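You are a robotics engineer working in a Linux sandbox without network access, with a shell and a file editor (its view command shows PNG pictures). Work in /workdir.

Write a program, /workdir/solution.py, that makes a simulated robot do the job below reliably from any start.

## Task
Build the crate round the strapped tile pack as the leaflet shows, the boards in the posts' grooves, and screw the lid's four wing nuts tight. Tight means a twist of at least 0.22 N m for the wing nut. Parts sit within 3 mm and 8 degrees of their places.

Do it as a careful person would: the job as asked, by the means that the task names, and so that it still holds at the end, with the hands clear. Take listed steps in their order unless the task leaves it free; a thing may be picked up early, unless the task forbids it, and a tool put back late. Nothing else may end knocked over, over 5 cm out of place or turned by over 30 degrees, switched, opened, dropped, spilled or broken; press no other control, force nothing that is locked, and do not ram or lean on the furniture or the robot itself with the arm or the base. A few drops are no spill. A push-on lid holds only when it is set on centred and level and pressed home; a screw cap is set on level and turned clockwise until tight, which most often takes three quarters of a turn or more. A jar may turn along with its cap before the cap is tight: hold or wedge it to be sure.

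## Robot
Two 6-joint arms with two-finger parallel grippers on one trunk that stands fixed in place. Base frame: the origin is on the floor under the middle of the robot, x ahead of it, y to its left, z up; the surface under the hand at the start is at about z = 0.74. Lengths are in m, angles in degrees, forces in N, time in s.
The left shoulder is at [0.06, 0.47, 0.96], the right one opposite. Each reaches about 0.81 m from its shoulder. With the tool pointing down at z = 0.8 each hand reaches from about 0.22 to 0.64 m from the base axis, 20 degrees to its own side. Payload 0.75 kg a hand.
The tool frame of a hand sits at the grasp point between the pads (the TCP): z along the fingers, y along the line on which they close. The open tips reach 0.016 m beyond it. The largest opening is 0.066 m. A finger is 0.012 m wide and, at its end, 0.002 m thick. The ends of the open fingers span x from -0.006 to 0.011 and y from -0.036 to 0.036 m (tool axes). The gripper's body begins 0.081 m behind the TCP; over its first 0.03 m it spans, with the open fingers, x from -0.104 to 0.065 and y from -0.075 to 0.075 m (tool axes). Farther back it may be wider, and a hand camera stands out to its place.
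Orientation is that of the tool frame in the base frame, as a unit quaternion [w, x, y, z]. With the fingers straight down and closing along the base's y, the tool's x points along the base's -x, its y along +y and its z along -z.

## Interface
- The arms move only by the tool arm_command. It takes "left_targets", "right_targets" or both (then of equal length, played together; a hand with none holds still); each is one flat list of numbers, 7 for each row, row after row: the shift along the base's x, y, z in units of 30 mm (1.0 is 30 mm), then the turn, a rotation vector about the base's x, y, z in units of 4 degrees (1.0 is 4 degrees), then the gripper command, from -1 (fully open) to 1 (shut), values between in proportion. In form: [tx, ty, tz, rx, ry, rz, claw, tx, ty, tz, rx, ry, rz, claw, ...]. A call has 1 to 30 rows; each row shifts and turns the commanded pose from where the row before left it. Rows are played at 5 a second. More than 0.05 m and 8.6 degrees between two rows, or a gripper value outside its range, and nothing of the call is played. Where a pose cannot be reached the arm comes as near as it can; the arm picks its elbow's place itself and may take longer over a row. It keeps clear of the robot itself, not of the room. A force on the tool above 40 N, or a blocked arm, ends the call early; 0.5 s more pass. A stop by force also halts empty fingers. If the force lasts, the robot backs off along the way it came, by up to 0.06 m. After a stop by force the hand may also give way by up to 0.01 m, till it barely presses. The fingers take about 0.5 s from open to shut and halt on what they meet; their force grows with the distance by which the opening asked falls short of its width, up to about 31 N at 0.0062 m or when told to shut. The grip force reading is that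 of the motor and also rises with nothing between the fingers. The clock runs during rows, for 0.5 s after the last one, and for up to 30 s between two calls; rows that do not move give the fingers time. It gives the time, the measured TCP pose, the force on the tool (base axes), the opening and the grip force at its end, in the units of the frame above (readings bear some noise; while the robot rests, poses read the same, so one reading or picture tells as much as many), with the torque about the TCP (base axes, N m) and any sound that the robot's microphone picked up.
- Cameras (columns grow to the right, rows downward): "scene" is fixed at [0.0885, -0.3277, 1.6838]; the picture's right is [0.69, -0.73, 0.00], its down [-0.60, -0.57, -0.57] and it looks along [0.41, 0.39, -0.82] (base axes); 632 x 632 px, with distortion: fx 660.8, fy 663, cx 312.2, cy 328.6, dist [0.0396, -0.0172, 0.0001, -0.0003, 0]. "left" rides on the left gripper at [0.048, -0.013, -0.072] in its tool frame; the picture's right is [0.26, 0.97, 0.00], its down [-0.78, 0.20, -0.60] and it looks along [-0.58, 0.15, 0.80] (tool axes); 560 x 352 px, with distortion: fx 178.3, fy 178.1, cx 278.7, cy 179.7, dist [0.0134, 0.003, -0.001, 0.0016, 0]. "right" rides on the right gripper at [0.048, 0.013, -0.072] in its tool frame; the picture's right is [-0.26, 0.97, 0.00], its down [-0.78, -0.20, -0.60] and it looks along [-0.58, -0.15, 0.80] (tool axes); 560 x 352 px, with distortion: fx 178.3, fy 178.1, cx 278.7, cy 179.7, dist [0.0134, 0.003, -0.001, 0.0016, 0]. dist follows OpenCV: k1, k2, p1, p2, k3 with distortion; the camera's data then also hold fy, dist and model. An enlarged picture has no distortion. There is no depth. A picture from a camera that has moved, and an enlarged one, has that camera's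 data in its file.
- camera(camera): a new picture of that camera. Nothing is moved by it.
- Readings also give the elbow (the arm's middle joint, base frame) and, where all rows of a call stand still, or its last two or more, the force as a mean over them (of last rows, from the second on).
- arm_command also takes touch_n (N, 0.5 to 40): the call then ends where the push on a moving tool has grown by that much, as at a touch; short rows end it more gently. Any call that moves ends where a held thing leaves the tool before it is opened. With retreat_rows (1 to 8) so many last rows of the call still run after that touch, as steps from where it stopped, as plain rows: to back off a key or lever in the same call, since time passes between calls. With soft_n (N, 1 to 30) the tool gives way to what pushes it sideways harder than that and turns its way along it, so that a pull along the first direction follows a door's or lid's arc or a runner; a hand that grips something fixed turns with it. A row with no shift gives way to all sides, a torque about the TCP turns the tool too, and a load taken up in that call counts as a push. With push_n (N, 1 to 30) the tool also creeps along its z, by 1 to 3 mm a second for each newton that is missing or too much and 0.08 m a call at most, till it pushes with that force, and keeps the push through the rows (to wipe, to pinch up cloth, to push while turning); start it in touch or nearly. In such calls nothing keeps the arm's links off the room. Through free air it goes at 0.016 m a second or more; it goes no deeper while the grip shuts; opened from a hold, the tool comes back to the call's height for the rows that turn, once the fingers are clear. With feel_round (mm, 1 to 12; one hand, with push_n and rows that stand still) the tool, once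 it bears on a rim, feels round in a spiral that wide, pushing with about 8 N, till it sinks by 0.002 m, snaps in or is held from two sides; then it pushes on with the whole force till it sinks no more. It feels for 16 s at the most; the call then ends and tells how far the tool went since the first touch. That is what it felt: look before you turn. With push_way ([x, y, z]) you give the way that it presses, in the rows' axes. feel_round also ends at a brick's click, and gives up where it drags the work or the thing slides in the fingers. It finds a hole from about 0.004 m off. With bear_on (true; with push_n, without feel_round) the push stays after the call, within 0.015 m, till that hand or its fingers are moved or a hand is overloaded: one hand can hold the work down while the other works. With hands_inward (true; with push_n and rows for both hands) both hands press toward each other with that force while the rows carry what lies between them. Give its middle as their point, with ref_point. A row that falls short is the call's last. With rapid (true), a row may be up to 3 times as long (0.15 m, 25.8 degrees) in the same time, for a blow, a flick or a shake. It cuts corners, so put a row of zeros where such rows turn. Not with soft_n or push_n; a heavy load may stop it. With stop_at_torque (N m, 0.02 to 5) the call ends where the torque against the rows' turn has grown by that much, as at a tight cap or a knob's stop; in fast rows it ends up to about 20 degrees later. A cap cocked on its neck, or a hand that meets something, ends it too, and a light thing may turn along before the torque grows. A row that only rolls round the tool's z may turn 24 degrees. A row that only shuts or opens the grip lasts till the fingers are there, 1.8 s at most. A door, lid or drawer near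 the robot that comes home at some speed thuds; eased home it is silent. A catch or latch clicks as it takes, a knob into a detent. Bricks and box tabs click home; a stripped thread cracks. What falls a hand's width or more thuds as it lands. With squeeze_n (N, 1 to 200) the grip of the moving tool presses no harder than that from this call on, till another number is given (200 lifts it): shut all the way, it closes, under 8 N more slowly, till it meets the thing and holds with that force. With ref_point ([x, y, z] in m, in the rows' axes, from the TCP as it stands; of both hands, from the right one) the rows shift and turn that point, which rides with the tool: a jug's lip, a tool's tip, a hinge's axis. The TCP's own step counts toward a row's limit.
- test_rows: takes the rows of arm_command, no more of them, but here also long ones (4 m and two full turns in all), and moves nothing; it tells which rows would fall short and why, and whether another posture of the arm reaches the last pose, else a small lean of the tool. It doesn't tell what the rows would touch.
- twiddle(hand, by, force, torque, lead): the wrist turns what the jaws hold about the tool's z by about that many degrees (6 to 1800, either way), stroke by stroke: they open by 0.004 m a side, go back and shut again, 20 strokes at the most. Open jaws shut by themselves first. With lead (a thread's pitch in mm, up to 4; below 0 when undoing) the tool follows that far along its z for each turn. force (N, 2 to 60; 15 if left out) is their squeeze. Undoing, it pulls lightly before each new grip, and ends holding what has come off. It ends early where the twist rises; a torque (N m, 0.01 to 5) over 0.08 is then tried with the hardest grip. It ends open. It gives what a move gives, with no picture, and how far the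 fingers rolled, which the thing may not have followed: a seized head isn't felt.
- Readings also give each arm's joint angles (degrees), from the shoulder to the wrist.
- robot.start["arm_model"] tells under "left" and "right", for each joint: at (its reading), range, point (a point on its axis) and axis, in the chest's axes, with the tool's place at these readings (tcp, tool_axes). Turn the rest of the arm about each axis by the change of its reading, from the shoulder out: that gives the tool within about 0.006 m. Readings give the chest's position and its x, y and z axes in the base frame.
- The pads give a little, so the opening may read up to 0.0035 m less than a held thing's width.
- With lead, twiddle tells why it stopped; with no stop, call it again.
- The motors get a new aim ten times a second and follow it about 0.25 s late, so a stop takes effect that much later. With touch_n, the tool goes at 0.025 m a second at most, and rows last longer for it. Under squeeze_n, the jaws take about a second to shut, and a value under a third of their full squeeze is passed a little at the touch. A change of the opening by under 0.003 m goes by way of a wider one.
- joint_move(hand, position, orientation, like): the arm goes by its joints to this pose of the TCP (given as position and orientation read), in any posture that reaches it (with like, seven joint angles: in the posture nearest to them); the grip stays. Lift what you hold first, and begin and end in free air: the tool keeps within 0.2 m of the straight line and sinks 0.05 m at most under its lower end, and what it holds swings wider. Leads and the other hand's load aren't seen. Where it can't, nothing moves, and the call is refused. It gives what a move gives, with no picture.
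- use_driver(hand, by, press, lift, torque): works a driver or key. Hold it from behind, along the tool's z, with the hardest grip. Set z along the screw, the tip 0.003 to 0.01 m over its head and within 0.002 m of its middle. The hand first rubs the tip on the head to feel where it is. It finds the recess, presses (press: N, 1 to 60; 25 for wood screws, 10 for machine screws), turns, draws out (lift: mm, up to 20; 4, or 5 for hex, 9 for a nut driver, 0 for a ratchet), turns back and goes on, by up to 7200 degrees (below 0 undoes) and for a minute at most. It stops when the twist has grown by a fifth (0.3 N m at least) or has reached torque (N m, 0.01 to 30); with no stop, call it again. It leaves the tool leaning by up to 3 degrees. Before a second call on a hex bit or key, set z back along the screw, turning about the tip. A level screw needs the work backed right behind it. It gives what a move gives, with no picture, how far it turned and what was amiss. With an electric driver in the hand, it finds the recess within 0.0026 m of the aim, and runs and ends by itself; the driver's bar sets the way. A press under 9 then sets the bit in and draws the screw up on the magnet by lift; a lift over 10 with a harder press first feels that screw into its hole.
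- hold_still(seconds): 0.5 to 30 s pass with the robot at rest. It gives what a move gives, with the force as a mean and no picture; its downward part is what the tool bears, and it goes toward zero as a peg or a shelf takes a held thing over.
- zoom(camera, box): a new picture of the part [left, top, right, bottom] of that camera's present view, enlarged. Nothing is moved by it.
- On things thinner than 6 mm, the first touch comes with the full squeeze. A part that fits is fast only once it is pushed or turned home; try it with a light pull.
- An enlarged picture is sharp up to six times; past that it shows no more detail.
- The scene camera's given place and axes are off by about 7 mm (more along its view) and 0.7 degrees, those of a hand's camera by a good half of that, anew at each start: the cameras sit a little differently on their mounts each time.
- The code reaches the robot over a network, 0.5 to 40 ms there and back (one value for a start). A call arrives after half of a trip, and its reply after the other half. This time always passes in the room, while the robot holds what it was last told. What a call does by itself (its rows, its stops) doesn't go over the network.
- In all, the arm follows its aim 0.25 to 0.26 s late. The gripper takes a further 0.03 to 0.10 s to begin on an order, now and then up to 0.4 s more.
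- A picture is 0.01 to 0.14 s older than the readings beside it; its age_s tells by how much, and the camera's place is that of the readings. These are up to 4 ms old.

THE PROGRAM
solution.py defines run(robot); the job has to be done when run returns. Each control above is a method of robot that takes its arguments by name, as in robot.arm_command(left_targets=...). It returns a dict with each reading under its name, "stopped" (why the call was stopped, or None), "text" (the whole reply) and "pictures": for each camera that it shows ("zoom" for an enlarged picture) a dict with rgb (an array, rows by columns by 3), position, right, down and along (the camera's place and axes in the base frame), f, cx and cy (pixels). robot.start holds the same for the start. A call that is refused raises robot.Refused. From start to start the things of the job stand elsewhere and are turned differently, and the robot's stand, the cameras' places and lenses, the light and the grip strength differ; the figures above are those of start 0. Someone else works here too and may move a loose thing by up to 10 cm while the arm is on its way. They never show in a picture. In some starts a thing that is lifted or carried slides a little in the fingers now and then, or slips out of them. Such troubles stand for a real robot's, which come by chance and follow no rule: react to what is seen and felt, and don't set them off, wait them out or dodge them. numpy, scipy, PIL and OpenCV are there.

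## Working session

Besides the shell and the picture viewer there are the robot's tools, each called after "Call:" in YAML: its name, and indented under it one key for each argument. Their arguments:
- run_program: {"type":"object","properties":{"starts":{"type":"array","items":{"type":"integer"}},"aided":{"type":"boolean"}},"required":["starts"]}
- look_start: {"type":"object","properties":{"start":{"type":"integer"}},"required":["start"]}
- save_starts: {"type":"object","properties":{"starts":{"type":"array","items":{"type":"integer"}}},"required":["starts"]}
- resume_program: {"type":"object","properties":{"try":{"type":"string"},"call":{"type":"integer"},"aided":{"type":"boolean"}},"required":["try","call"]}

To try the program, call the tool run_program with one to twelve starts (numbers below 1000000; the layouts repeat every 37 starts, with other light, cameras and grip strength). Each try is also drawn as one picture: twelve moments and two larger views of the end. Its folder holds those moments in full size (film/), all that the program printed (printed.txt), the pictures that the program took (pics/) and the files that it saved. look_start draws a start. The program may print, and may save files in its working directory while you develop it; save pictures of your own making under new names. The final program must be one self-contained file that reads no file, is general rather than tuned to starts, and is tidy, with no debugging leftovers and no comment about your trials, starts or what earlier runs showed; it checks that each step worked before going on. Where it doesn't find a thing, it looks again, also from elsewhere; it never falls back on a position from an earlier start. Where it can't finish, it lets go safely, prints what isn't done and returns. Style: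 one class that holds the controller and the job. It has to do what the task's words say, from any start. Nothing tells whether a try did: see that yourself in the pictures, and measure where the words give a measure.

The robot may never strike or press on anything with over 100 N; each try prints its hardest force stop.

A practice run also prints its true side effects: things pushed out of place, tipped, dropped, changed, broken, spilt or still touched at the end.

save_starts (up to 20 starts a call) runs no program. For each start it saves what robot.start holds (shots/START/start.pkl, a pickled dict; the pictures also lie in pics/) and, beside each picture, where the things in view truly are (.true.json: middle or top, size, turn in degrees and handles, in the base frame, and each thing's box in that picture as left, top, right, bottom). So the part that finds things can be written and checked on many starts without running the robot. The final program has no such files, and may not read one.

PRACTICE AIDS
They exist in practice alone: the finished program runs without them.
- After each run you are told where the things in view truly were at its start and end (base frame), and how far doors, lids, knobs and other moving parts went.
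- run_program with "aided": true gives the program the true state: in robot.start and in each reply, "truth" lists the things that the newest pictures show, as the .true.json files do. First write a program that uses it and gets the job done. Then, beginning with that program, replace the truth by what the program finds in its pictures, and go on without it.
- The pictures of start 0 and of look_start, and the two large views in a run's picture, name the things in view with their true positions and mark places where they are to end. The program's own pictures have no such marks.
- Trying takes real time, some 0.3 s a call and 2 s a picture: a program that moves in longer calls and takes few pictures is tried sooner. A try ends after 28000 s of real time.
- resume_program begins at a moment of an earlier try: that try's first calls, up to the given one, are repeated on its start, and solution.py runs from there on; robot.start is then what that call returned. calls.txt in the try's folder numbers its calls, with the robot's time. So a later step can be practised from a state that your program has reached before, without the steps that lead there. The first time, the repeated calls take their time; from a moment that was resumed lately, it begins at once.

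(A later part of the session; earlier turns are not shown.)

```bash
cd /workdir; cat src/g_handle.py
```

```text
    # ------------------------------------------------------------ choosing how to hold a part

    def effort(self, arm, hold, T, above, gap, heights, fall=0.0):
        """How awkward it is to have a part in that hold at T and so far above, and how far short of T the hand has to stop."""
        q = self.reach(arm, T @ hold.G)
        top = None if q is None else self.reach(arm, raised(T @ hold.G, above))
        if top is None or np.abs(top - q).max() > 50 * DEG:
            return np.inf, 0.0
        short = max(0.0, rise_to_clear(heights, arm_points(arm.stand, q, gap)))
        stretch = max(0.0, 55 * DEG - min(q[2], top[2])) / (15 * DEG)
        return np.inf if short > fall else hold.cost + short / 0.02 + stretch + (q[3] / (70 * DEG)) ** 2, short

    def take_effort(self, arm, hold, T, heights):
        return self.effort(arm, hold, T, 0.045, hold.opening, heights)[0]

    def ways_to_take(self, part, heights):
        """The arms and holds in which a part can be taken up, the easiest first."""
        holds, alone = HOLDS[part.kind], height_map([part, *self.fixtures], ROOMY)
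        if all(self.take_effort(arm, hold, part.T, alone) > 4 for arm, hold in itertools.product(self.arms, holds)):
            holds = holds + [aslant(hold, side * angle) for hold in holds for side in (-1, 1) for angle in (4, 8, 13, 19, 26)]
        return easiest_first(Record(arm=arm, hold=hold, cost=self.take_effort(arm, hold, part.T, heights))
                             for arm, hold in itertools.product(self.arms, holds))

    def ways_to_seat(self, seats):
        """The arms and holds in which a part can be brought into one of the seats, the easiest first."""
        heights, ways = height_map(self.things(), TIGHT), []
        for seat, arm in itertools.product(seats, self.arms):
            for S, hold in itertools.product(seat.poses, HOLDS[seat.kind]):
                T = self.base.T @ S
                if seat.kind != "nut" or (hold.tilt == 0 and hold.width > 0.03 and joints_for(arm.stand, T @ hold.G)[5] < -115 * DEG):
                    cost, short = self.effort(arm, hold, T, seat.mouth - S[2, 3] + seat.hover, hold.width + RELEASE, heights, seat.fall)
                    ways.append(Record(arm=arm, hold=hold, seat=seat, S=S, cost=cost, short=short))
        return easiest_first(ways)

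    def direct_plan(self, parts, puts):
        """A part and a way to seat it that go well together, or None. Parts that stand near the crate are taken first."""
        heights, plans = height_map(self.things(), ROOMY), []
        for part in parts:
            distance = min(np.linalg.norm((part.T - self.base.T)[:2, 3]), 0.25)
            plans += [Record(part=part, take=take, put=put, cost=take.cost + put.cost + 10 * distance)
                      for take in self.ways_to_take(part, heights) for put in puts
                      if take.arm is put.arm and (take.hold.square or take.hold) is put.hold]
        return next(iter(easiest_first(plans)), None)

    def relay_plan(self, part, takes, puts=(), taken=()):
        """One of the ways to take a part, and a free spot of table from which one of the puts can be made; or None."""
        things = [*self.things(part), *taken]
        heights, room = height_map(things, ROOMY), room_map(things, self.front)
        places = np.array(list(itertools.product(np.arange(self.front, 0.64, 0.025), np.arange(-0.45, 0.5, 0.025),
                                                 np.arange(0, KINDS[part.kind].period, 30 * DEG))))
        rooms = looked_up(room, spread_on_table(places, footprint(part.shape))).min(1)
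        costs = 0.04 / (rooms + 1e-6) + 2 * np.linalg.norm(places[:, :2] - self.base.T[:2, 3], axis=1)
        best = Record(cost=np.inf)
        for k in np.argsort(costs):
            if rooms[k] > 0.012 and costs[k] + min([put.cost for put in puts], default=0) < best.cost:
                T = on_table(*places[k])
                onward = costs[k] + min((put.cost + self.take_effort(put.arm, put.hold, T, heights) for put in puts[:6]), default=0)
                for take in takes[:6]:
                    if onward + take.cost < best.cost:
                        cost = onward + take.cost + self.take_effort(take.arm, take.hold.square or take.hold, T, heights)
                        best = Record(cost=cost, part=part, take=take, T=T) if cost < best.cost else best
        return best if best.cost < np.inf else None

    # ------------------------------------------------------------ taking up and setting down

    def refit(self, arm, part):
        """Corrects the pose of a thing on the table from the hand's picture; forgets a loose part that is no longer there."""
        kind, others = KINDS[part.kind], self.things(part)
        view = self.snap(arm, apply(part.T, part.shape.corners), 0.015, 3)
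        fit = closest_fit(view, kind, part.T, others, (5, 2.5, 1.2, 0.6))
        self.trace("refit", view, part, fit, others)
        if fit.score < 0.8 * kind.least or fit.count < 0.1 * len(part.shape.points) or apart(fit.T, part.T)[1] > 30 * DEG:
            self.lose(part, "the %s is not where it was" % part.kind)
        part.T = levelled(fit.T @ pose(UP * part.shape.high[2]), fit.T[2, 3] - TABLE)

    def lose(self, part, why):
        self.loose = without(self.loose, part)
        self.lost_at = part.T[:2, 3]
        raise RuntimeError(why)

    def hover(self, arm, part, hold, **options):
        arm.claw = claw_for(hold.opening)
        self.travel(arm, raised(part.T @ hold.G, 0.045), **options)

    def grasp(self, arm, part, hold):
        """Comes down on a part and closes the fingers on it; returns its pose in the tool's axes."""
        depth = part.shape.high[2] - apply(hold.G, PAD)[2] + 0.017
        for _ in range(3):
            self.refit(arm, part)
            miss = apply(inverse(raised(part.T @ hold.G, depth)) @ self.tool(arm), PAD) - PAD
            if np.linalg.norm(miss) < 3 * MM:
                break
            self.come_over(arm, raised(part.T @ hold.G, depth), [PAD], 1.2 * MM)
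        self.slide(arm, part.T @ hold.G, 0.006)
        self.trace("grasp", apply(inverse(part.T @ hold.G) @ self.tool(arm), PAD) - PAD)
        grip = inverse(self.tool(arm)) @ part.T
        if hold.square:
            self.set_gap(arm, 0, squeeze_n=6)
            self.trace("shut", arm.gap)
            self.slide(arm, raised(self.tool(arm), 0.022), 0.004)
        self.set_gap(arm, 0, squeeze_n=200)
        self.trace("shut", arm.gap)
        if not gripping(arm, hold):
            self.set_gap(arm, hold.opening)
            self.lose(part, "the fingers did not close on the %s" % part.kind)
        return centred(grip, hold.square or hold)

    def pick(self, arm, part, hold):
        """Takes a loose part up."""
        self.hover(arm, part, hold)
        arm.grip = self.grasp(arm, part, hold)
        arm.held, arm.hold = part, hold.square or hold
        self.slide(arm, raised(self.tool(arm), 0.03), 0.006)
        self.rise(arm)
        self.check_grip(arm)

    def load(self, arm):
        """The held part as a thing to be fitted: it may have slid between the pads, but stays square to them."""
        part, T = arm.held, self.tool(arm) @ centred(arm.grip, arm.hold)
        if not gripping(arm, arm.hold):
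            arm.held = None
            self.lose(part, "the %s has slipped out of the fingers" % part.kind)
        across = np.abs(arm.hold.G[:3, 1])
        return Record(shape=part.shape, T=T, spread=np.r_[(2 - 1.7 * across) * MM, (0.15 + 2 * across) * DEG])

    def check_grip(self, arm):
        """Makes sure that the hand still has its part, and finds how it sits in the fingers."""
        thing = self.load(arm)
        view = self.snap(arm, apply(thing.T, thing.shape.corners), 0.008, 3)
        fit = fit_things([view], [thing], (4, 2, 1, 0.5))[0]
        self.trace("grip", view, arm, fit)
        if fit.score > 0.3:
            arm.grip = inverse(self.tool(arm)) @ fit.T

    def set_down(self, arm, T):
        """Stands the held part on the table."""
        part = arm.held
        self.travel(arm, raised(T @ inverse(arm.grip), 0.03))
        self.check_grip(arm)
        self.come_over(arm, raised(T @ inverse(arm.grip), 0.007), apply(arm.grip, FEET[part.kind]), 1.5 * MM)
        self.slide(arm, raised(T @ inverse(arm.grip), -0.002), 0.003)
        part.T = levelled(self.tool(arm) @ arm.grip)
        self.let_go(arm, arm.hold.opening)
        self.slide(arm, raised(self.tool(arm), 0.04), 0.008)
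        self.refit(arm, part)

    def let_go(self, arm, gap):
        self.set_gap(arm, gap)
        arm.held = None

    def relay(self, parts, puts=(), taken=()):
        """Stands one of the parts elsewhere on the table."""
        heights = height_map(self.things(), ROOMY)
        options = [(part, self.ways_to_take(part, heights)) for part in parts]
        for part, takes in sorted((option for option in options if option[1]), key=lambda option: option[1][0].cost):
            plan = self.relay_plan(part, takes, puts, taken)
            if plan:
                self.trace("relay", plan)
                self.pick(plan.take.arm, part, plan.take.hold)
                self.set_down(plan.take.arm, plan.T)
                return part
        raise RuntimeError("there is no way to bring the %s into reach" % parts[0].kind)

    def make_room(self, parts):
        """Stands other parts aside until the fingers can get at one of the given ones."""
        for count, part in itertools.product(range(4), parts):
            near = sorted(without(self.loose, part), key=lambda other: apart(other.T, part.T)[0])[:count]
            if self.ways_to_take(part, height_map(self.things(*near), ROOMY)):
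                while near:
                    near = without(near, self.relay(near, taken=[Record(shape=CRATE, T=part.T)]))
                return

    # ------------------------------------------------------------ bringing a part into its seat

    def watch(self, arm, target, goals):
        """Puts an arm's camera where it sees the target from the side, clear of the other arm at its goals."""
        heights = height_map(self.things(), WIDE)
        busy = np.vstack([arm_balls(arm.other.stand, joints_for(arm.other.stand, goal)) for goal in goals])
        for distance, rise, swing in itertools.product((0.27, 0.33, 0.4), (28, 38, 48), (100, 85, 115, 130, 70)):
            way = turn_z(swing * DEG * arm.side)[:, 0] * np.cos(rise * DEG) + UP * np.sin(rise * DEG)
            goal = self.viewpoint(arm, target + distance * way, target, off_axis=20 * DEG)
            q = self.reach(arm, goal)
            if (q is not None and room_between(arm_balls(arm.stand, q), busy) > 0.04
                    and rise_to_clear(heights, arm_points(arm.stand, q, arm.gap)) < -0.01):
                if apart(self.tool(arm), goal)[0] > 0.025:
                    self.travel(arm, goal)
                return
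        raise RuntimeError("the %s arm finds no place to watch from" % arm.hand)

    def neighbours(self, kind, S):
        """The seated parts that a seat depends on: the two posts beside a board, and the lid under a nut."""
        if "board" in kind:
            return [part for part in self.seated if part.kind == "post" and np.hypot(*(part.seat - S)[:2, 3]) < 0.08]
        return [part for part in self.seated if part.kind == "lid" and kind == "nut"]

    def measure(self, arm, part, thing, put):
        """Fits the base and a part, which is about as the thing says, to both hands' pictures.

        Returns the part's fit and the pose of its seat; that of a board is taken from the grooves of the posts.
        """
        S, near = put.S, self.neighbours(part.kind, put.S)
        opening = apply(self.base.T @ raised(S, put.seat.mouth - S[2, 3]), part.shape.corners * [1, 1, 0])
        whole, own = apply(self.base.T, BASE.corners), np.vstack([apply(thing.T, part.shape.corners), opening])
        views = [self.snap(arm, own, 0.012, 3), self.snap(arm, whole, 0.0, 3),
                 self.snap(arm.other, whole, 0.01, 6, CAMERA_DOUBT), self.snap(arm.other, own, 0.012, 6, CAMERA_DOUBT)]
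        things = [Record(shape=BASE, T=self.base.T, spread=spread_of(3, 1, 0.3, 2)), thing]
        things += [Record(shape=other.shape, T=self.base.T @ other.seat, spread=spread_of(2, 1, 0.5, 2)) for other in near]
        others = [Record(shape=other.shape, T=self.base.T @ other.seat) for other in without(self.seated, part, *near)]
        others += self.fixtures + without(self.loose, part)
        base, fit, *sides = fit_things(views, things, (4, 2, 1, 0.6, 0.4), others)
        self.trace("measure", [base, fit, *sides], things, others, views, arm)
        if base.score < 0.35:
            raise RuntimeError("the crate is not where it was")
        self.base.T, goal = base.T, base.T @ S
        if len(sides) == 2:
            along = goal[:3, 0]
            first, second = sorted(sides, key=lambda side: side.T[:3, 3] @ along)
            ends = [apply(inverse(goal) @ side.T, np.r_[0.011 * np.round(side.T[:3, :2].T @ along * way), 0.104])
                    for side, way in ((first, 1), (second, -1))]
            x, y, _ = ends[1] - ends[0]
            goal = goal @ pose(np.mean(ends, axis=0) * [1, 1, 0], turn_z(np.arctan2(y, x)))
        return fit, goal

    def enter(self, put):
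        """Brings the held part over its seat and lets it down until it is guided; returns the pose of the seat."""
        arm, part, S = put.arm, put.arm.held, put.S
        entry = put.seat.mouth - S[2, 3]
        goals = [raised(self.base.T @ S @ inverse(arm.grip), height) for height in (entry + put.seat.hover, put.short)]
        rolled = [goals[1] @ pose(R=turn_z(k * np.pi / 4)) for k in range(8) if part.kind == "nut"]
        self.watch(arm.other, apply(self.base.T, [*S[:2, 3], put.seat.mouth]), goals + rolled)
        self.travel(arm, goals[0], other_yields=False)
        self.check_grip(arm)
        feet, pressed = FEET[part.kind], False
        for _ in range(16):
            fit, goal = self.measure(arm, part, self.load(arm), put)
            arm.grip = inverse(self.tool(arm)) @ fit.T
            errors = apply(inverse(raised(goal, entry)) @ fit.T, feet) - feet
            self.trace("align", errors)
            if errors[:, 2].max() < -put.seat.bite:
                return goal
            if not pressed and errors[:, 2].max() < 7 * MM and np.hypot(*errors.T[:2]).max() < 0.8 * MM:
                self.slide(arm, raised(goal, entry - 0.006) @ inverse(arm.grip), 0.003)
                pressed = True
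            else:
                self.come_over(arm, raised(goal, entry + 0.004) @ inverse(arm.grip), apply(arm.grip, feet), 0.45 * MM)
                pressed = False
        raise RuntimeError("the %s does not go in" % part.kind)

    def let_down(self, put, goal):
        """Lowers the held part, which is guided already, into its seat, lets go and checks that it sits there."""
        arm, part, S = put.arm, put.arm.held, put.S
        end = raised(goal, put.short - 1.5 * MM) @ inverse(arm.grip)
        height = (self.tool(arm) - end)[2, 3]
        for stop in np.linspace(height, 0, int(height / 0.04) + 2)[1:]:
            self.slide(arm, raised(end, stop), 0.006, 0.5 * (stop > 0))
            self.trace("down", (self.tool(arm) - raised(end, stop))[:3, 3])
        self.let_go(arm, arm.hold.width + RELEASE)
        self.slide(arm, raised(self.tool(arm), put.seat.mouth - S[2, 3] if "board" in part.kind else 0.04), 0.008)
        self.count_seated(part, put)
        fit, goal = self.measure(arm, part, Record(shape=part.shape, T=goal, spread=spread_of(1, 2, 1, 1)), put)
        self.trace("seated", fit, goal)

    def count_seated(self, part, put):
        part.seat, part.place = put.S, put.seat
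        self.loose = without(self.loose, part)
        self.seated.append(part)
```

```bash
cd /workdir; cat src/h_job.py; cat dev/devc.py dev/whole.py dev/ed.py dev/m.py; cat src/build.sh
```

```text
    # ------------------------------------------------------------ the wing nuts

    def hold_over_rod(self, arm, put, gap, learn):
        """Opens or closes the jaws, and keeps the tool upright over the rod with its fingertips clear of the lid."""
        place = apply(self.base.T, put.S[:3, 3] + 0.025 * UP)
        q = joints_for(arm.stand, pose(place, turn_z(yaw_of(self.tool(arm))) @ turn_y(np.pi)))
        arm.trim[:5] += learn * np.clip(q - self.joints(arm), -DEG, DEG)[:5]
        arm.claw = claw_for(gap)
        self.send([(arm, [self.aim_for(arm, q, 0)])])

    def tighten(self, put):
        """Runs the nut down, with the half-open jaws as a spanner on its wings, until the twist is well over what is asked."""
        arm, idle = put.arm, []
        for stroke in range(24):
            self.hold_over_rod(arm, put, 0.052, 0)
            self.roll(arm, STROKE[0] - arm.read[5], 22 * DEG if arm.aim_known else 8 * DEG)
            self.hold_over_rod(arm, put, 0.026, 0.5)
            stopped = self.roll(arm, STROKE[1] - arm.read[5], 16 * DEG if arm.aim_known else 8 * DEG, stop_at_torque=0.2)
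            self.trace("stroke", arm, put, stopped)
            free = np.median(idle) if idle else 0.1
            if not stopped and arm.twist < free + 0.2:
                idle.append(arm.twist)
                continue
            self.hold_over_rod(arm, put, 0.026, 0)
            for _ in range(12):
                if arm.twist > free + TWIST:
                    return self.trace("tight", arm.twist, free)
                if arm.read[5] < 160 * DEG:
                    self.roll(arm, 4 * DEG, 2.1 * DEG)
                    self.trace("stroke", arm, put, None)
        raise RuntimeError("the nut does not get tight")

    def screw_on(self, put):
        """Starts the held nut, which is pressed on its rod, tightens it and checks that it is down on the lid."""
        arm, part = put.arm, put.arm.held
        self.roll(arm, STROKE[1] - arm.read[5], 12 * DEG)
        arm.held = None
        self.count_seated(part, put)
        self.tighten(put)
        part.seat = pose(put.S[:3, 3], turn_z(yaw_of(inverse(self.base.T) @ self.tool(arm)) + 55 * DEG))
        self.roll(arm, -20 * DEG)
        self.hold_over_rod(arm, put, 0.052, 0)
        self.slide(arm, raised(self.tool(arm), 0.035), 0.008)
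        fit, goal = self.measure(arm, part, Record(shape=part.shape, T=self.base.T @ part.seat, spread=spread_of(2, 2, 0.5, 12)), put)
        self.trace("seated", fit, goal)

    # ------------------------------------------------------------ sliding the base into reach

    def ways_to_station(self):
        """Paths along the table that end with all rods of the base in reach from straight above, the best first."""
        start = np.array([*self.base.T[:2, 3], yaw_of(self.base.T)])
        steps = np.stack(np.meshgrid(np.arange(-36, 7), np.arange(-26, 27), np.arange(-20, 21), indexing="ij"), axis=-1)
        places, first = (start + steps * [0.01, 0.01, 5 * DEG]).reshape(-1, 3), np.flatnonzero(~steps.any(-1))[0]
        small = [part for part in self.loose if part.kind in ("post", "nut")]
        room = room_map(without(self.things(self.base), *small), 0)
        rim = np.array([point for point in footprint(BASE) if (np.abs(point) > BASE.high[:2] - MM).any()])
        rooms = np.concatenate([looked_up(room, spread_on_table(some, rim)).min(1) for some in np.array_split(places, 20)])
        overhang = self.front - spread_on_table(places, BASE.corners)[..., 0].min(1)
        allowed = (rooms > min(0.006, rooms[first] - MM)) & (overhang < max(0.022, overhang[first] + MM))
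        tolls = np.where(allowed, 0.03 + 1e-5 / (rooms + MM) ** 2, np.inf)
        costs, before = cheapest_paths(tolls.reshape(steps.shape[:3]), first)
        shoulders = np.array([arm.stand[:2, 3] for arm in self.arms])
        rods = np.linalg.norm(spread_on_table(places, BASE.rods)[:, :, None] - shoulders, axis=3).min(2).max(1)
        middle = np.linalg.norm(places[:, None, :2] - shoulders, axis=2).max(1)
        costs += np.maximum(rods - 0.5, 0) ** 2 * 500 + np.maximum(middle - 0.56, 0) * 15 + 0.04 / (rooms + 0.01)
        costs += np.maximum(overhang, 0) * 20 + np.abs(places[:, 2] - start[2]) * 0.5 + np.where(rods < 0.564, 0, np.inf)
        costs[first] -= 1.5
        ways = []
        for last in np.argsort(costs)[:300]:
            cells = [last]
            while before[cells[0]] >= 0:
                cells.insert(0, before[cells[0]])
            swept = spread_on_table(places[cells[1:]], rim)
            hits = [part for part in small if np.linalg.norm(swept - part.T[:2, 3], axis=2).min(initial=1) < 0.036]
            ways.append(Record(cost=costs[last] + 0.5 * len(hits), path=[on_table(*place) for place in places[cells]], hits=hits))
        return easiest_first(ways)

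    def pinches_for(self, path):
        """For each arm a hold on a rod of the base, and the joint angles with which it follows the path; or None.

        Where the tools cannot turn as far as the base does, the rods turn between the fingers.
        """
        heights, own_heights = height_map(self.things(), ROOMY), height_map([self.base], ROOMY)
        holds = [way for arm in self.arms for way in easiest_first(
            Record(arm=arm, hold=hold, cost=self.take_effort(arm, hold, path[0], heights)) for hold in ROD_HOLDS)]
        for lag in (0, 0.5, 1):
            ways = {arm.hand: [] for arm in self.arms}
            for way in holds:
                rod, stand = pose([*way.hold.corner, 0]), way.arm.stand
                poses = [T @ rod @ pose(R=turn_z(lag * yaw_of(inverse(T) @ path[0]))) @ inverse(rod) @ way.hold.G for T in path]
                way.joints = [joints_for(stand, T) for T in poses]
                if (all(map(within_reach, way.joints)) and self.reach(way.arm, raised(poses[-1], 0.04)) is not None
                        and all(rise_to_clear(own_heights, apply(path[0] @ inverse(T), arm_points(stand, q, way.hold.opening))) < 0
                                for T, q in zip(path[::-3], way.joints[::-3]))):
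                    way.balls = [arm_balls(stand, q) for q in way.joints[:1] + way.joints[::-3]]
                    ways[way.arm.hand].append(way)
            for left, right in sorted(itertools.product(*ways.values()), key=lambda pair: pair[0].cost + pair[1].cost):
                if left.hold.corner != right.hold.corner and all(room_between(a, b) > 0.02 for a, b in zip(left.balls, right.balls)):
                    return left, right
        return None

    def slide_base(self, path, pinches):
        """Takes the base by two of its rods and slides it along the path."""
        for k, way in enumerate(pinches):
            self.hover(way.arm, self.base, way.hold, other_yields=k == 0)
        for way in pinches:
            self.grasp(way.arm, self.base, way.hold)
        self.follow(*((way.arm, way.joints[1:]) for way in pinches), learn=0)
        self.base.T = path[-1]
        for way in pinches:
            self.set_gap(way.arm, way.hold.opening)
        for way in pinches:
            self.slide(way.arm, raised(self.tool(way.arm), 0.04), 0.008)
        self.refit(pinches[0].arm, self.base)

    def bring_base(self):
        """Slides the base to where the hands can work on all of it, and stands small parts out of its way first."""
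        for way in self.ways_to_station()[::10]:
            pinches = len(way.path) > 1 and self.pinches_for(way.path)
            if pinches is not None:
                break
        else:
            raise RuntimeError("there is no way to bring the base into reach")
        self.trace("station", way, pinches)
        crate = Record(shape=CRATE, T=way.path[-1])
        taken = [crate, *(Record(shape=BASE, T=T) for T in way.path)]
        heights = height_map([*self.things(self.base), crate], ROOMY)
        nuts = [part for part in without(self.loose, *way.hits) if part.kind == "nut" and not self.ways_to_take(part, heights)]
        parts = way.hits + nuts
        while parts:
            self.make_room(parts)
            parts = without(parts, self.relay(parts, taken=taken))
        if pinches:
            self.slide_base(way.path, pinches)

    # ------------------------------------------------------------ the job

    def free_seats(self, seats):
        return without(seats, *(part.place for part in self.seated))

    def fill_seat(self, seats):
        """Puts one part into one of the seats, by way of the table where no single hold will do."""
        seats = [seat for seat in seats if seat.kind == seats[0].kind]
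        parts = [part for part in self.loose if part.kind == seats[0].kind]
        self.make_room(parts)
        puts = self.ways_to_seat(seats)
        if not puts or not parts:
            raise RuntimeError("no %s can be brought to its place" % seats[0].kind)
        plan = self.direct_plan(parts, puts) or self.direct_plan([self.relay(parts, puts)], puts)
        if not plan:
            raise RuntimeError("the %s is out of reach" % seats[0].kind)
        self.trace("plan", plan)
        self.pick(plan.take.arm, plan.part, plan.take.hold)
        goal = self.enter(plan.put)
        if plan.part.kind == "nut":
            self.screw_on(plan.put)
        else:
            self.let_down(plan.put, goal)

    def prepare(self):
        self.scan_for_base()
        self.learn_arms()

    def recover(self):
        """After a step that went wrong: empties the hands and finds out anew where things are."""
        for arm in self.arms:
            if arm.held:
                self.rise(arm)
                plan = self.relay_plan(arm.held, [Record(arm=arm, hold=arm.hold, cost=0)])
                self.set_down(arm, plan.T)
        self.search()

    def persist(self, step, *arguments):
        """Takes a step, and takes it anew a few times where it goes wrong."""
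        for attempt in range(4):
            try:
                if attempt and self.sightings:
                    self.recover()
                return step(*arguments)
            except (RuntimeError, self.robot.Refused) as error:
                self.trace("trouble", error)
                trouble = error
        raise RuntimeError(trouble)

    def build(self):
        self.persist(self.prepare)
        self.persist(self.survey)
        self.persist(self.find_front)
        self.persist(self.bring_base)
        for name, seats in STEPS:
            while self.free_seats(seats):
                self.persist(lambda: self.fill_seat(self.free_seats(seats)))
        for arm in self.arms:
            self.park(arm)
from exp import *
import os,sys
class Counting:
    def __init__(s,robot,n=0): s._r=robot; s.n=n; s.start=robot.start; s.Refused=robot.Refused; s.time=robot.start['time']; s.last=robot.start
    def __getattr__(s,k):
        f=getattr(s._r,k)
        def g(*a,**kw):
            s.n+=1; r=f(*a,**kw); s.time=r.get('time',s.time); s.last=r if 'left_contact_force' in r else s.last; return r
        return g
def dump(c):
    os.makedirs('ck',exist_ok=True)
    pickle.dump({k:v for k,v in vars(c).items() if k not in('robot','log')},open('ck/%d.pkl'%c.robot.n,'wb'))
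def load(cls,robot,path):
    c=cls.__new__(cls); vars(c).update(pickle.load(open(path,'rb'))); c.robot=Counting(robot,int(os.path.basename(path)[:-4]))
    c.base.shape=BASE
    for p in c.seated: p.place=min((s for _,ss in STEPS for s in ss if s.kind==p.kind),key=lambda s:np.linalg.norm((s.poses[0]-p.seat)[:3,3]))
    for p in c.loose+c.seated: p.shape=KINDS[p.kind].shape
    return c
def f1(x): return np.array2string(np.asarray(x,float),precision=1,suppress_small=True,separator=' ').replace('\n','')
def pc(A,B):
    x=pose_change(inverse(A)@B); return f1(x[:3]/MM)+f1(x[3:]/DEG)
class Dev(CrateBuilder):
    pics=True; keep=False
    def say(c,*a,loud=False):
        open('log.txt','a').write(' '.join(map(str,['%d %.0fs'%(c.robot.n,c.robot.time),*a]))+'\n')
        if loud: print('%d %.0fs'%(c.robot.n,c.robot.time),*a,flush=True)
    def shot(c,tag,ims,n=2):
        if c.pics:
            os.makedirs('dbg',exist_ok=True); save('dbg/%04d_%s.jpg'%(c.robot.n,tag),ims,n)
    def trace(c,tag,*a):
        if tag=='calibrated': c.say(a[0].hand,a[1],'err max %.1f'%a[2].max())
        elif tag=='survey': pickle.dump([slim(v) for v in a[0] if v],open('survey%d.pkl'%c.robot.n,'wb'))
        elif tag=='over': c.say('  over',f1(a[0]/MM),f1(a[1]/DEG))
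        elif tag=='refit':
            v,part,fit,others=a; c.say('refit',part.kind,pc(part.T,fit.T),'%.2f/%.2f/%d'%(fit.score,fit.weakest,fit.count)); c.shot(tag,[draw(v,fit.shape,fit.T,others=others)],1)
        elif tag=='grip':
            v,arm,fit=a; c.say('grip',arm.hand,pc(c.load(arm).T,fit.T),'%.2f/%.2f/%d'%(fit.score,fit.weakest,fit.count)); c.shot(tag,[draw(v,fit.shape,fit.T)],1)
        elif tag=='measure':
            fits,things,others,views,arm=a
            if c.keep: os.makedirs('ms',exist_ok=True); pickle.dump(dict(things=things,others=others,views=[slim(v) for v in views],tool=c.tool(arm),hold=arm.hold),open('ms/%d.pkl'%c.robot.n,'wb'))
            c.say('measure',' | '.join(pc(t.T,f.T)+' %.2f/%d'%(f.score,f.count) for f,t in zip(fits,things)),'cam',pc(c.camera(c.arms[0]) if apart(c.camera(c.arms[0]),fits[0].views[-1].camera)[0]<0.05 else c.camera(c.arms[1]),fits[0].views[-1].camera))
            ims=[]
            if c.pics:
                for v in fits[0].views:
                    im=v.rgb.copy()
                    for k,f in enumerate(fits): draw(v,f.shape,f.T,im,[(0,255,255),(0,255,0),(255,0,255),(255,0,255)][min(k,3)],others=[*others,*fits[:k],*fits[k+1:]])
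                    ims.append(im)
            c.shot(tag,ims)
        elif tag=='seated': c.say('seated',pc(a[1],a[0].T),'%.2f'%a[0].score)
        elif tag in('align','grasp','shut','down'): c.say(tag,f1(np.asarray(a[0])/MM))
        elif tag=='sight': pass
        elif tag=='stock':
            name,guess,close,fit,others=a; c.say('stock',name,f1([*fit.T[:2,3]/MM,yaw_of(fit.T)/DEG]),'wide %.2f/%.2f close %.2f/%.2f n %.2f'%(guess.score,guess.weakest,fit.score,fit.weakest,fit.count/len(fit.shape.points)))
            os.makedirs('st',exist_ok=True); pickle.dump(dict(name=name,guess=Record(T=guess.T,score=guess.score),close=slim(close),T=fit.T,score=fit.score,weakest=fit.weakest,n=fit.count/len(fit.shape.points),others=others),open('st/%d.pkl'%c.robot.n,'wb'))
        elif tag=='plan':
            p=a[0]; dump(c); c.say('PLAN',p.part.kind,p.put.arm.hand,'tilt',p.put.hold.tilt,f1(p.put.S[:3,3]/MM),'from',f1(p.part.T[:2,3]/MM),'short %.0f cost %.1f'%(p.put.short/MM,p.cost))
        elif tag=='relay':
            p=a[0]; dump(c); c.say('RELAY',p.part.kind,p.take.arm.hand,'tilt',p.take.hold.tilt,f1(p.part.T[:2,3]/MM),f1(p.T[:2,3]/MM),'cost %.1f'%p.cost)
        elif tag=='station':
            w,pins=a; dump(c); c.say('STATION',*[f1([*T[:2,3]/MM,yaw_of(T)/DEG]) for T in (w.path[0],w.path[-1])],'cost %.1f'%w.cost,[p.kind for p in w.hits],[(p.hold.corner,'%.1f'%p.cost) for p in pins or []],'front %.3f'%c.front)
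        elif tag=='stroke':
            arm,put,st=a; c.say('stroke',f1((c.tool(arm)[:3,3]-apply(c.base.T,put.S[:3,3]))/MM),'q5 %.0f twist %.2f gap %.1f'%(arm.read[5]/DEG,arm.twist,arm.gap/MM),st or '')
        elif tag=='trouble':
            import traceback; c.say('TROUBLE',a[0],[f.name for f in traceback.extract_tb(a[0].__traceback__)][1:],loud=True)
        else: c.say(tag,*a)
def begin(robot,cls=Dev):
    if robot.start['time']>0: return load(cls,robot,open('/workdir/dev/resume.txt').read().strip())
    return cls(Counting(robot))
def go_on(c):
    if not c.seated:
        if c.front is None: c.persist(c.survey); c.persist(c.find_front)
        c.persist(c.bring_base)
    for name,seats in STEPS:
        while c.free_seats(seats): c.persist(lambda: c.fill_seat(c.free_seats(seats)))
    for arm in c.arms: c.park(arm)
Dev.go_on=go_on
import sys; sys.path.insert(0,'/workdir/dev')
from devc import *
def run(robot):
    c=begin(robot); t=time.process_time()
    try:
        c.build() if robot.start['time']==0 else c.go_on()
    except RuntimeError as e: print('GAVE UP',e)
    finally:
        dump(c); c.say('seated',len(c.seated),'cpu %.0f'%(time.process_time()-t),loud=True)
def sub(f,pairs):
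    s=open(f).read()
    for a,b in pairs:
        assert a in s,(f,a)
        s=s.replace(a,b)
    open(f,'w').write(s)
def cut(f,a,b,new):
    s=open(f).read(); i=s.index(a); j=len(s) if b is None else s.index(b,i)
    open(f,'w').write(s[:i]+new+s[j:])
import sys,numpy as np
from PIL import Image
from aid import save
n=int(sys.argv[1]); ims=[np.array(Image.open(f).convert('RGB')) for f in sys.argv[2:]]
save('/workdir/dev/a.png',ims,n)
cd /workdir/src; cat [a-z]_*.py > ../dev/crate.py
```

```bash
cd /workdir; tail -60 runs/034_start14/log.txt | cut -c1-230; ls runs/034_start14/dbg | tail -22; cat dev/exp.py | head -60; cat dev/aid.py
```

```text
970 1170s   over [[ -2.4  -0.1 -10.3] [ -2.7  -0.2 -12.3] [ -2.7  -0.3 -11.5] [ -2.4  -0.3  -9.4]] [ 0.4 -0.8 -0.1]
971 1172s   over [[0.8 1.5 8.3] [0.7 1.6 9.4] [0.7 1.4 9.3] [0.8 1.4 8.3]] [0.  0.4 0.1]
972 1174s   over [[ 2.8  2.5  8.3] [ 3.   2.6 10.3] [ 3.   2.7  9.6] [ 2.8  2.6  7.6]] [-0.4  0.8  0.1]
973 1175s   over [[ 1.9  4.2  7.4] [ 2.1  4.3 10.3] [ 2.1  4.4  9.3] [ 1.9  4.2  6.4]] [-0.5  1.1  0.2]
974 1177s   over [[ 1.9  3.8  8. ] [ 1.9  3.9 10.7] [ 1.8  3.8  9.7] [ 1.9  3.7  7. ]] [-0.5  1.   0.2]
975 1179s   over [[1.7 3.2 0.9] [1.9 3.3 2.9] [1.9 3.4 2. ] [1.7 3.3 0. ]] [-0.4  0.8  0.1]
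976 1180s   over [[ 1.5  0.5 -2.9] [ 1.5  0.5 -2.3] [ 1.5  0.5 -2.5] [ 1.5  0.5 -3.1]] [-0.1  0.2  0.1]
977 1182s   over [[1.6 1.5 6.6] [1.6 1.6 8.8] [1.6 1.5 7.9] [1.6 1.4 5.7]] [-0.4  0.8  0.2]
978 1184s   over [[0.8 2.9 4.3] [1.4 2.9 6.2] [1.4 3.3 5.6] [0.8 3.2 3.7]] [-0.4  0.7 -0. ]
979 1186s   over [[ 1.2  3.5  7.2] [ 1.3  3.6 10.1] [ 1.3  3.6  9. ] [ 1.2  3.5  6.2]] [-0.5  1.1  0.2]
983 1186s measure [4.8 0.3 0.3][-0.  0.  3.] 0.21/294 | [-1.2  0.3  1.9][-0.5 -2.3  0.1] 0.44/934 cam [-4.9  2.6  5. ][ 1.2  0.1 -0.5]
983 1186s TROUBLE the crate is not where it was ['<lambda>', 'fill_seat', 'enter', 'measure']
987 1195s grip right [-1.1  0.3  2.4][-0.1 -2.3 -0.1] 0.32/0.16/129
989 1198s   over [[-8.5 -6.9  2.6] [-8.3 -7.   0.8] [-8.3 -6.9  1.7] [-8.4 -6.8  3.5]] [ 0.4 -0.7 -0.2]
990 1200s   over [[-4.  -0.5 -1.9] [-4.5 -0.2 -3.7] [-4.7 -0.5 -3.4] [-4.2 -0.8 -1.6]] [ 0.2 -0.7  0.1]
991 1201s   over [[-1.5 -0.9 -0.2] [-1.  -1.3 -0.3] [-0.7 -0.9  0.1] [-1.3 -0.5  0.2]] [ 0.1 -0.  -0.3]
995 1206s refit lid [ 0.  -0.1 -1. ][-0.2  0.1  0.3] 0.62/0.30/216
995 1206s PLAN lid right tilt 30 [  0.   0. 132.] from [ 548.1 -123.5] short 0 cost 6.8
997 1207s refit lid [ 0.2 -0.1  0.5][-0.1  0.1 -0.1] 0.61/0.36/236
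999 1210s   over [[-0.2  0.1 -1.5]] [-0.1  0.   0.1]
1000 1210s refit lid [-0.2 -0.2  0.5][-0.2  0.1  0. ] 0.52/0.16/212
1001 1212s grasp [-1.4 -0.2  0.3]
1002 1212s shut 21.4
1004 1214s grip right [ 0.8 -0.2 -0.1][-0.2 -0.1  0.1] 0.51/0.21/118
1006 1220s grip right [-0.1 -0.1  0. ][-0.2  0.1  0.1] 0.59/0.29/117
1010 1220s measure [-0.9  2.  -0.3][ 0.1 -0.1  3.1] 0.21/444 | [-0.  -0.1  0. ][-0.3 -0.1  0.1] 0.70/844 cam [ 0.2 -1.4 -2.1][ 0.1 -0.2 -0. ]
1010 1220s TROUBLE the crate is not where it was ['<lambda>', 'fill_seat', 'enter', 'measure']
1013 1228s grip right [ 0.2 -0.2 -0.1][-0.2 -0.1  0.1] 0.54/0.31/118
1015 1230s   over [[-0.9  0.3 -1.9] [-1.9  0.9 -2.1] [-2.3  0.2 -2.1] [-1.3 -0.4 -1.9]] [ 0.2 -0.1  0.4]
1016 1232s   over [[ 0.2 -1.   0.5] [ 0.7 -1.2  1. ] [ 0.9 -0.9  1.2] [ 0.4 -0.6  0.8]] [ 0.   0.2 -0.3]
1020 1236s refit lid [-1.   0.6 -0.5][-0.2  0.1 -0.1] 0.54/0.27/223
1020 1236s PLAN lid right tilt 30 [  0.   0. 132.] from [ 544. -125.] short 0 cost 6.8
1022 1237s refit lid [-0.1 -0.3  0.2][-0.1  0.1 -0. ] 0.58/0.26/234
1024 1240s   over [[ 0.7 -1.  -2.6]] [ 0.1  0.1 -0.2]
1025 1242s   over [[ 0.6  2.2 -0.5]] [-0.3  0.1  0.3]
1026 1244s   over [[-1.1  0.8 -1.8]] [ 0.1  0.  -0. ]
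1027 1244s refit lid [-0.2  0.   0.2][-0.1  0.1 -0.1] 0.56/0.20/212
1028 1245s grasp [-1.1  0.4 -0.8]
1029 1246s shut 21.3
1031 1248s grip right [-0.2 -0.  -0. ][-0.   0.4  0.1] 0.54/0.29/119
1033 1254s grip right [-0.2  0.1  0. ][-0. -0.  0.] 0.62/0.27/119
1037 1254s measure [-0.1  2.4 -1. ][ 0.2 -0.1  3.1] 0.19/466 | [0. 0. 0.][-0.  -0.1  0.1] 0.69/831 cam [ 0.1 -1.8 -1.6][ 0.1 -0.2 -0. ]
1037 1254s TROUBLE the crate is not where it was ['<lambda>', 'fill_seat', 'enter', 'measure']
1041 1263s grip right [ 0.2 -0.  -0. ][-0.  -0.1  0.1] 0.54/0.30/118
1043 1265s   over [[-0.7 -0.3 -4.5] [-0.6 -0.4 -4.6] [-0.6 -0.3 -4.2] [-0.7 -0.2 -4. ]] [ 0.2 -0.1 -0.2]
1044 1267s   over [[-0.3  0.3  1. ] [-0.4  0.3  0.5] [-0.5  0.3  0.3] [-0.4  0.2  0.7]] [-0.1 -0.2  0.1]
1048 1271s refit lid [-0.6  0.3 -0.3][-0.2  0.1  0. ] 0.54/0.25/226
1048 1271s PLAN lid right tilt 30 [  0.   0. 132.] from [ 546.8 -125.2] short 0 cost 6.8
1051 1274s refit lid [-0.2 -0.1 -0.3][-0.2  0.1 -0. ] 0.55/0.24/228
1052 1275s   over [[ 0.5 -1.1 -6.7]] [ 0.2 -0.4 -0.1]
1053 1277s   over [[-1.4  0.6  1.7]] [ 0.1 -0.1  0. ]
1054 1279s   over [[ 1.1  0.4 -0.6]] [ 0.  -0.1  0. ]
1055 1279s refit lid [-0.4 -0.2  0.7][-0.3  0.1 -0. ] 0.54/0.21/213
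1056 1280s grasp [-1.4  0.2 -1.1]
1057 1281s shut 21.3
1059 1283s grip right [ 1.5 -0.1  0.1][-0.2 -0.1  0. ] 0.54/0.30/116
1061 1289s grip right [-0.1 -0.   0. ][-0.2  0.   0. ] 0.61/0.27/116
1065 1289s measure [-0.6  1.9 -0.7][ 0.1 -0.1  3.1] 0.20/452 | [-0.1  0.1  0. ][-0.2 -0.1 -0. ] 0.68/841 cam [-0.2 -1.9 -1.8][ 0.1 -0.1 -0.1]
1065 1289s TROUBLE the crate is not where it was ['<lambda>', 'fill_seat', 'enter', 'measure']
1065 1289s seated 13 cpu 64
0983_measure.jpg
0987_grip.jpg
0995_refit.jpg
0997_refit.jpg
1000_refit.jpg
1004_grip.jpg
1006_grip.jpg
1010_measure.jpg
1013_grip.jpg
1020_refit.jpg
1022_refit.jpg
1027_refit.jpg
1031_grip.jpg
1033_grip.jpg
1037_measure.jpg
1041_grip.jpg
1048_refit.jpg
1051_refit.jpg
1055_refit.jpg
1059_grip.jpg
1061_grip.jpg
1065_measure.jpg
from aid import *
NAMES={'crate base':'base','strapped tile pack':'pack','grooved post':'post','long side board':'long board','short side board':'short board','crate lid':'lid','wing nut':'nut'}
def report(c,truth):
    for t in truth:
        k=NAMES[t['name']]; T=tpose(t); c2=[p.T for p in c.loose if p.kind==k] if k!='base' else [c.base.T]
        if not c2: print(k,'NONE'); continue
        P=min(c2,key=lambda P:apart(P,T)[0]); e=(P-T)[:2,3]/MM; a=wrapped(yaw_of(P)-yaw_of(T),KINDS[k].period)/DEG
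        if np.hypot(*e)>9 or abs(a)>3 or k=='base': print(k,'err',e,'%.1f'%a)
    print('missing',{k:c.missing(k) for k in HOLDS if c.missing(k)},'fixtures',len(c.fixtures),'least',{k:round(float(min([p.score for p in c.loose if p.kind==k],default=0)),2) for k in HOLDS})
import pickle,time,numpy as np,cv2
from crate import *
from PIL import Image
np.set_printoptions(precision=2,suppress=True,linewidth=200)
def tpose(t): return pose([*t['centre'][:2],t['foot_top_z'][0]],turn_z(t['yaw']*DEG))
def draw(view,shape,T,img=None,col=(0,255,0),others=(),scale=1):
    im=cv2.resize(view.rgb,None,fx=scale,fy=scale,interpolation=cv2.INTER_CUBIC) if img is None else img
    for u in seen_edges(view,shape,T,others).uv: cv2.circle(im,tuple(np.round((u+.5)*scale-.5).astype(int).tolist()),0 if scale<2 else 1,col,-1)
    return im
def save(name,ims,n):
    h=max(i.shape[0] for i in ims); w=max(i.shape[1] for i in ims)
    o=np.zeros((h*((len(ims)+n-1)//n),w*n,3),np.uint8)
    for k,i in enumerate(ims): o[h*(k//n):h*(k//n)+i.shape[0],w*(k%n):w*(k%n)+i.shape[1]]=i
    Image.fromarray(o).save(name)
def label(im,t):
    cv2.putText(im,t,(4,16),0,0.5,(0,0,0),3); cv2.putText(im,t,(4,16),0,0.5,(255,255,0),1); return im
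def slim(v): return Record(**{k:x for k,x in vars(v).items() if k not in('lab','gx','gy')})
def fat(s):
    v=make_view(dict(rgb=s.rgb,f=s.focal,cx=s.middle[0],cy=s.middle[1]),s.camera); vars(v).update(vars(s)); return v
def rect(view,T,u0,u1,v0,v1,s=4,grid=10,ax=(0,1),at=0):
    """plane of frame T spanned by axes ax, third coordinate = at (mm)"""
    U,V=np.meshgrid(np.arange(u0,u1,1/s),np.arange(v1,v0,-1/s)); P=np.full(U.shape+(3,),float(at)); P[...,ax[0]]=U; P[...,ax[1]]=V
    uv=pixels(view,apply(inverse(view.camera)@T,P*MM)).astype(np.float32)
    im=cv2.remap(view.rgb,uv,None,cv2.INTER_CUBIC)
    if grid:
        for u in range(int(np.ceil(u0/grid))*grid,int(u1),grid):
            for v in range(int(np.ceil(v0/grid))*grid,int(v1),grid):
                cv2.circle(im,(int((u-u0)*s),int((v1-v)*s)),2 if u==0 or v==0 else 1,(0,255,0) if u%50 and v%50 else (0,255,255),-1)
            if u%(2*grid)==0: cv2.putText(im,str(u),(int((u-u0)*s)-8,12),0,0.35,(255,255,0))
        for v in range(int(np.ceil(v0/grid))*grid,int(v1),grid):
            if v%(2*grid)==0: cv2.putText(im,str(v),(0,int((v1-v)*s)+4),0,0.35,(255,255,0))
    return im
SHAPES={k:v.shape for k,v in KINDS.items()}; SHAPES['rack']=RACK
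```

```bash
cd /workdir; grep -n "^8[4-9][0-9] " runs/034_start14/log.txt | cut -c1-250 | head -50; ls runs/034_start14/dbg | grep "^08[4-9]"
```

```text
491:840 1018s measure [-0.2 -0.2 -1.2][-0.1  0.   0. ] 0.51/989 | [-0.6  0.1 -0.4][ 0.1 -0.3 -0.2] 0.46/613 | [-0.5 -0.1 -0.7][-0.  -0.2  0.2] 0.67/388 | [-0.3 -1.  -0.5][-0.2 -0.  -0.3] 0.57/283 cam [-2.  -0.3  0.5][-0.1  0.1  0.2]
492:840 1018s align [[ 0.2  0.3 -5.8] [ 0.2  0.5 -4.9]]
493:841 1020s down [-0.8  0.2 -0. ]
494:842 1022s down [-1.1  0.9  1.5]
495:848 1025s measure [ 0.5 -0.   0.7][ 0.1 -0.1  0. ] 0.55/1169 | [ 0.3  0.4 -0.9][-0.3  0.1  0.2] 0.38/816 | [-0.1 -0.4  0.4][ 0.2 -0.2 -0.6] 0.57/555 | [-0.4 -0.7  0.5][-0.3 -0.2  0.6] 0.59/399 cam [-1.5 -0.4  0.2][-0.2  0.1 -0. ]
496:848 1025s seated [ 0.3 -0.  -1.5][-0.2 -0.   0.1] 0.38
497:848 1025s PLAN lid right tilt 30 [  0.   0. 132.] from [ 521.7 -131.3] short 0 cost 6.6
498:850 1030s refit lid [ 1.4 -2.8  0.1][-0.1 -0.2 -0.1] 0.56/0.26/240
499:852 1032s   over [[ 0.5 -0.3 -2.6]] [ 0.3 -0.1 -0.1]
500:853 1032s refit lid [-0.2 -0.   0.2][-0.2 -0.2 -0.1] 0.54/0.24/213
501:854 1034s grasp [-1.1  0.1  0.8]
502:855 1035s shut 21.
503:857 1037s grip right [ 1.8  0.1 -0.3][0.1 0.1 0. ] 0.62/0.29/114
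504:861 1047s grip right [-0.4  0.1  0.1][ 0.1 -0.1  0. ] 0.59/0.26/114
505:865 1047s measure [-0.7 -3.3 -0.2][-0.1 -0.4 -0.2] 0.49/548 | [-0.6  0.3  0. ][-0.  -0.2 -0. ] 0.72/737 cam [-1.  -1.  -1.4][ 0.2 -0.1  0.2]
506:865 1047s align [[-4.4 -6.7 14.7] [-4.4 -7.7 15.9] [-3.7 -7.7 15.4] [-3.7 -6.7 14.2]]
507:866 1049s   over [[-0.4  0.9 -1.5] [-0.4  0.9 -1.7] [-0.4  0.9 -0.7] [-0.4  0.9 -0.5]] [ 0.5 -0.1 -0.3]
508:867 1051s   over [[-0.8  1.   0.3] [-1.6  1.   0.8] [-1.6  0.4  0.1] [-0.8  0.4 -0.4]] [-0.2  0.2  0.4]
509:868 1053s   over [[-0.  -0.1  2.3] [ 0.5 -0.1  2.6] [ 0.5  0.3  2.4] [-0.   0.3  2. ]] [-0.2  0.1 -0.1]
510:869 1054s   over [[1.  1.1 0.8] [1.1 1.1 1.6] [1.1 1.1 1. ] [1.  1.1 0.1]] [-0.3  0.3  0.2]
511:870 1056s   over [[-0.8 -0.8 -3.2] [-0.8 -0.8 -3.6] [-0.8 -0.8 -3.5] [-0.8 -0.8 -3.1]] [ 0.  -0.2 -0. ]
512:871 1058s   over [[-0.9 -2.2 -0.2] [-0.9 -2.2 -0.8] [-0.9 -2.2 -0.9] [-0.9 -2.2 -0.3]] [-0.  -0.2  0.1]
513:872 1060s   over [[-1.   0.7  3. ] [-0.8  0.7  3.3] [-0.8  0.9  3. ] [-1.   0.9  2.7]] [-0.2  0.1 -0. ]
514:873 1061s   over [[ 2.3 -0.4  1.1] [ 2.3 -0.5  0.8] [ 2.3 -0.4  0.9] [ 2.3 -0.4  1.1]] [ 0.  -0.1 -0. ]
515:874 1063s   over [[ 0.1  0.4  0.1] [-0.4  0.4 -0.5] [-0.4  0.  -0.4] [ 0.1  0.   0.2]] [ 0.1 -0.2  0.2]
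516:878 1063s measure [0.4 0.2 1. ][ 0.  -0.9  0.1] 0.64/390 | [0.6 0.2 0. ][ 0.  -0.1  0.1] 0.69/872 cam [-1.3 -1.3 -1.7][ 0.2 -0.   0.2]
517:878 1063s align [[-1.5  0.1  1.5] [-1.5 -0.5  4.6] [-1.1 -0.5  4.7] [-1.   0.1  1.7]]
518:879 1065s   over [[1.2 0.9 1.3] [1.5 0.9 1.9] [1.5 1.1 1.7] [1.2 1.1 1.1]] [-0.1  0.2 -0. ]
519:880 1067s   over [[-1.6 -0.6 -5. ] [-1.6 -0.6 -6.2] [-1.6 -0.6 -5.7] [-1.6 -0.6 -4.5]] [ 0.2 -0.4 -0.1]
520:881 1068s   over [[ 0.6 -0.7 -2.3] [ 0.6 -0.7 -2.7] [ 0.6 -0.7 -2.4] [ 0.6 -0.7 -2. ]] [ 0.2 -0.2 -0.1]
521:882 1070s   over [[ 0.6 -1.1  0.6] [ 0.6 -1.1  0.4] [ 0.6 -1.1 -0.2] [ 0.6 -1.1  0. ]] [-0.3 -0.1  0.1]
522:883 1072s   over [[ 0.5 -0.1 -0.3] [ 0.4 -0.  -0.1] [ 0.4 -0.1  0.1] [ 0.5 -0.1 -0.1]] [ 0.1  0.1 -0. ]
523:887 1072s measure [ 1.  -0.2  0.9][-0.1 -0.4 -0.2] 0.69/351 | [-0.7  0.3 -0.1][-0.   0.2 -0. ] 0.71/892 cam [-0.7 -1.8 -0.9][ 0.  -0.2  0.2]
524:887 1072s align [[-0.6  0.4  3. ] [-0.6  0.6  3.6] [-0.8  0.6  3.1] [-0.8  0.4  2.5]]
525:888 1074s   over [[-0.7 -1.9 -2.7] [-1.2 -1.9 -3.5] [-1.3 -2.3 -3.6] [-0.7 -2.3 -2.8]] [ 0.  -0.3  0.2]
526:889 1076s   over [[ 1.9  3.4  8.6] [ 2.   3.5 11.4] [ 2.   3.6 10.7] [ 1.9  3.5  7.9]] [-0.4  1.1  0.1]
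527:890 1078s   over [[-0.2 -0.6 -0.3] [ 0.1 -0.6 -0.7] [ 0.1 -0.4 -0.4] [-0.2 -0.4 -0. ]] [ 0.1 -0.1 -0.2]
528:891 1080s   over [[-1.8  0.1 -2.2] [-2.   0.1 -2.7] [-2.  -0.  -2.3] [-1.8 -0.  -1.8]] [ 0.2 -0.2 -0. ]
529:892 1081s   over [[-0.8  1.7  4.1] [-0.7  1.7  4.8] [-0.7  1.9  4.7] [-0.8  1.9  3.9]] [-0.1  0.3 -0. ]
530:893 1083s   over [[0.4 0.4 1.9] [0.9 0.4 1.9] [0.9 0.8 2.1] [0.4 0.8 2.1]] [-0.  -0.  -0.2]
531:894 1085s   over [[-0.2  0.1 -6.9] [-0.7  0.  -7.4] [-0.7 -0.3 -7.1] [-0.2 -0.3 -6.6]] [ 0.2 -0.2  0.1]
532:895 1086s   over [[ 0.8  0.4 -1.3] [ 0.5  0.4 -1.7] [ 0.5  0.2 -1.9] [ 0.8  0.2 -1.5]] [-0.  -0.1  0.2]
533:896 1088s   over [[-0.3  2.3  3.9] [-0.6  2.3  4.9] [-0.6  2.   4.2] [-0.3  2.   3.2]] [-0.3  0.4  0.3]
534:897 1090s   over [[-0.1  0.6  2.1] [ 0.2  0.6  2.8] [ 0.2  0.8  3.2] [-0.1  0.8  2.5]] [ 0.1  0.3 -0.2]
0840_measure.jpg
0848_measure.jpg
0850_refit.jpg
0853_refit.jpg
0857_grip.jpg
0861_grip.jpg
0865_measure.jpg
0878_measure.jpg
0887_measure.jpg
```

View /workdir/runs/034_start14/dbg/0887_measure.jpg

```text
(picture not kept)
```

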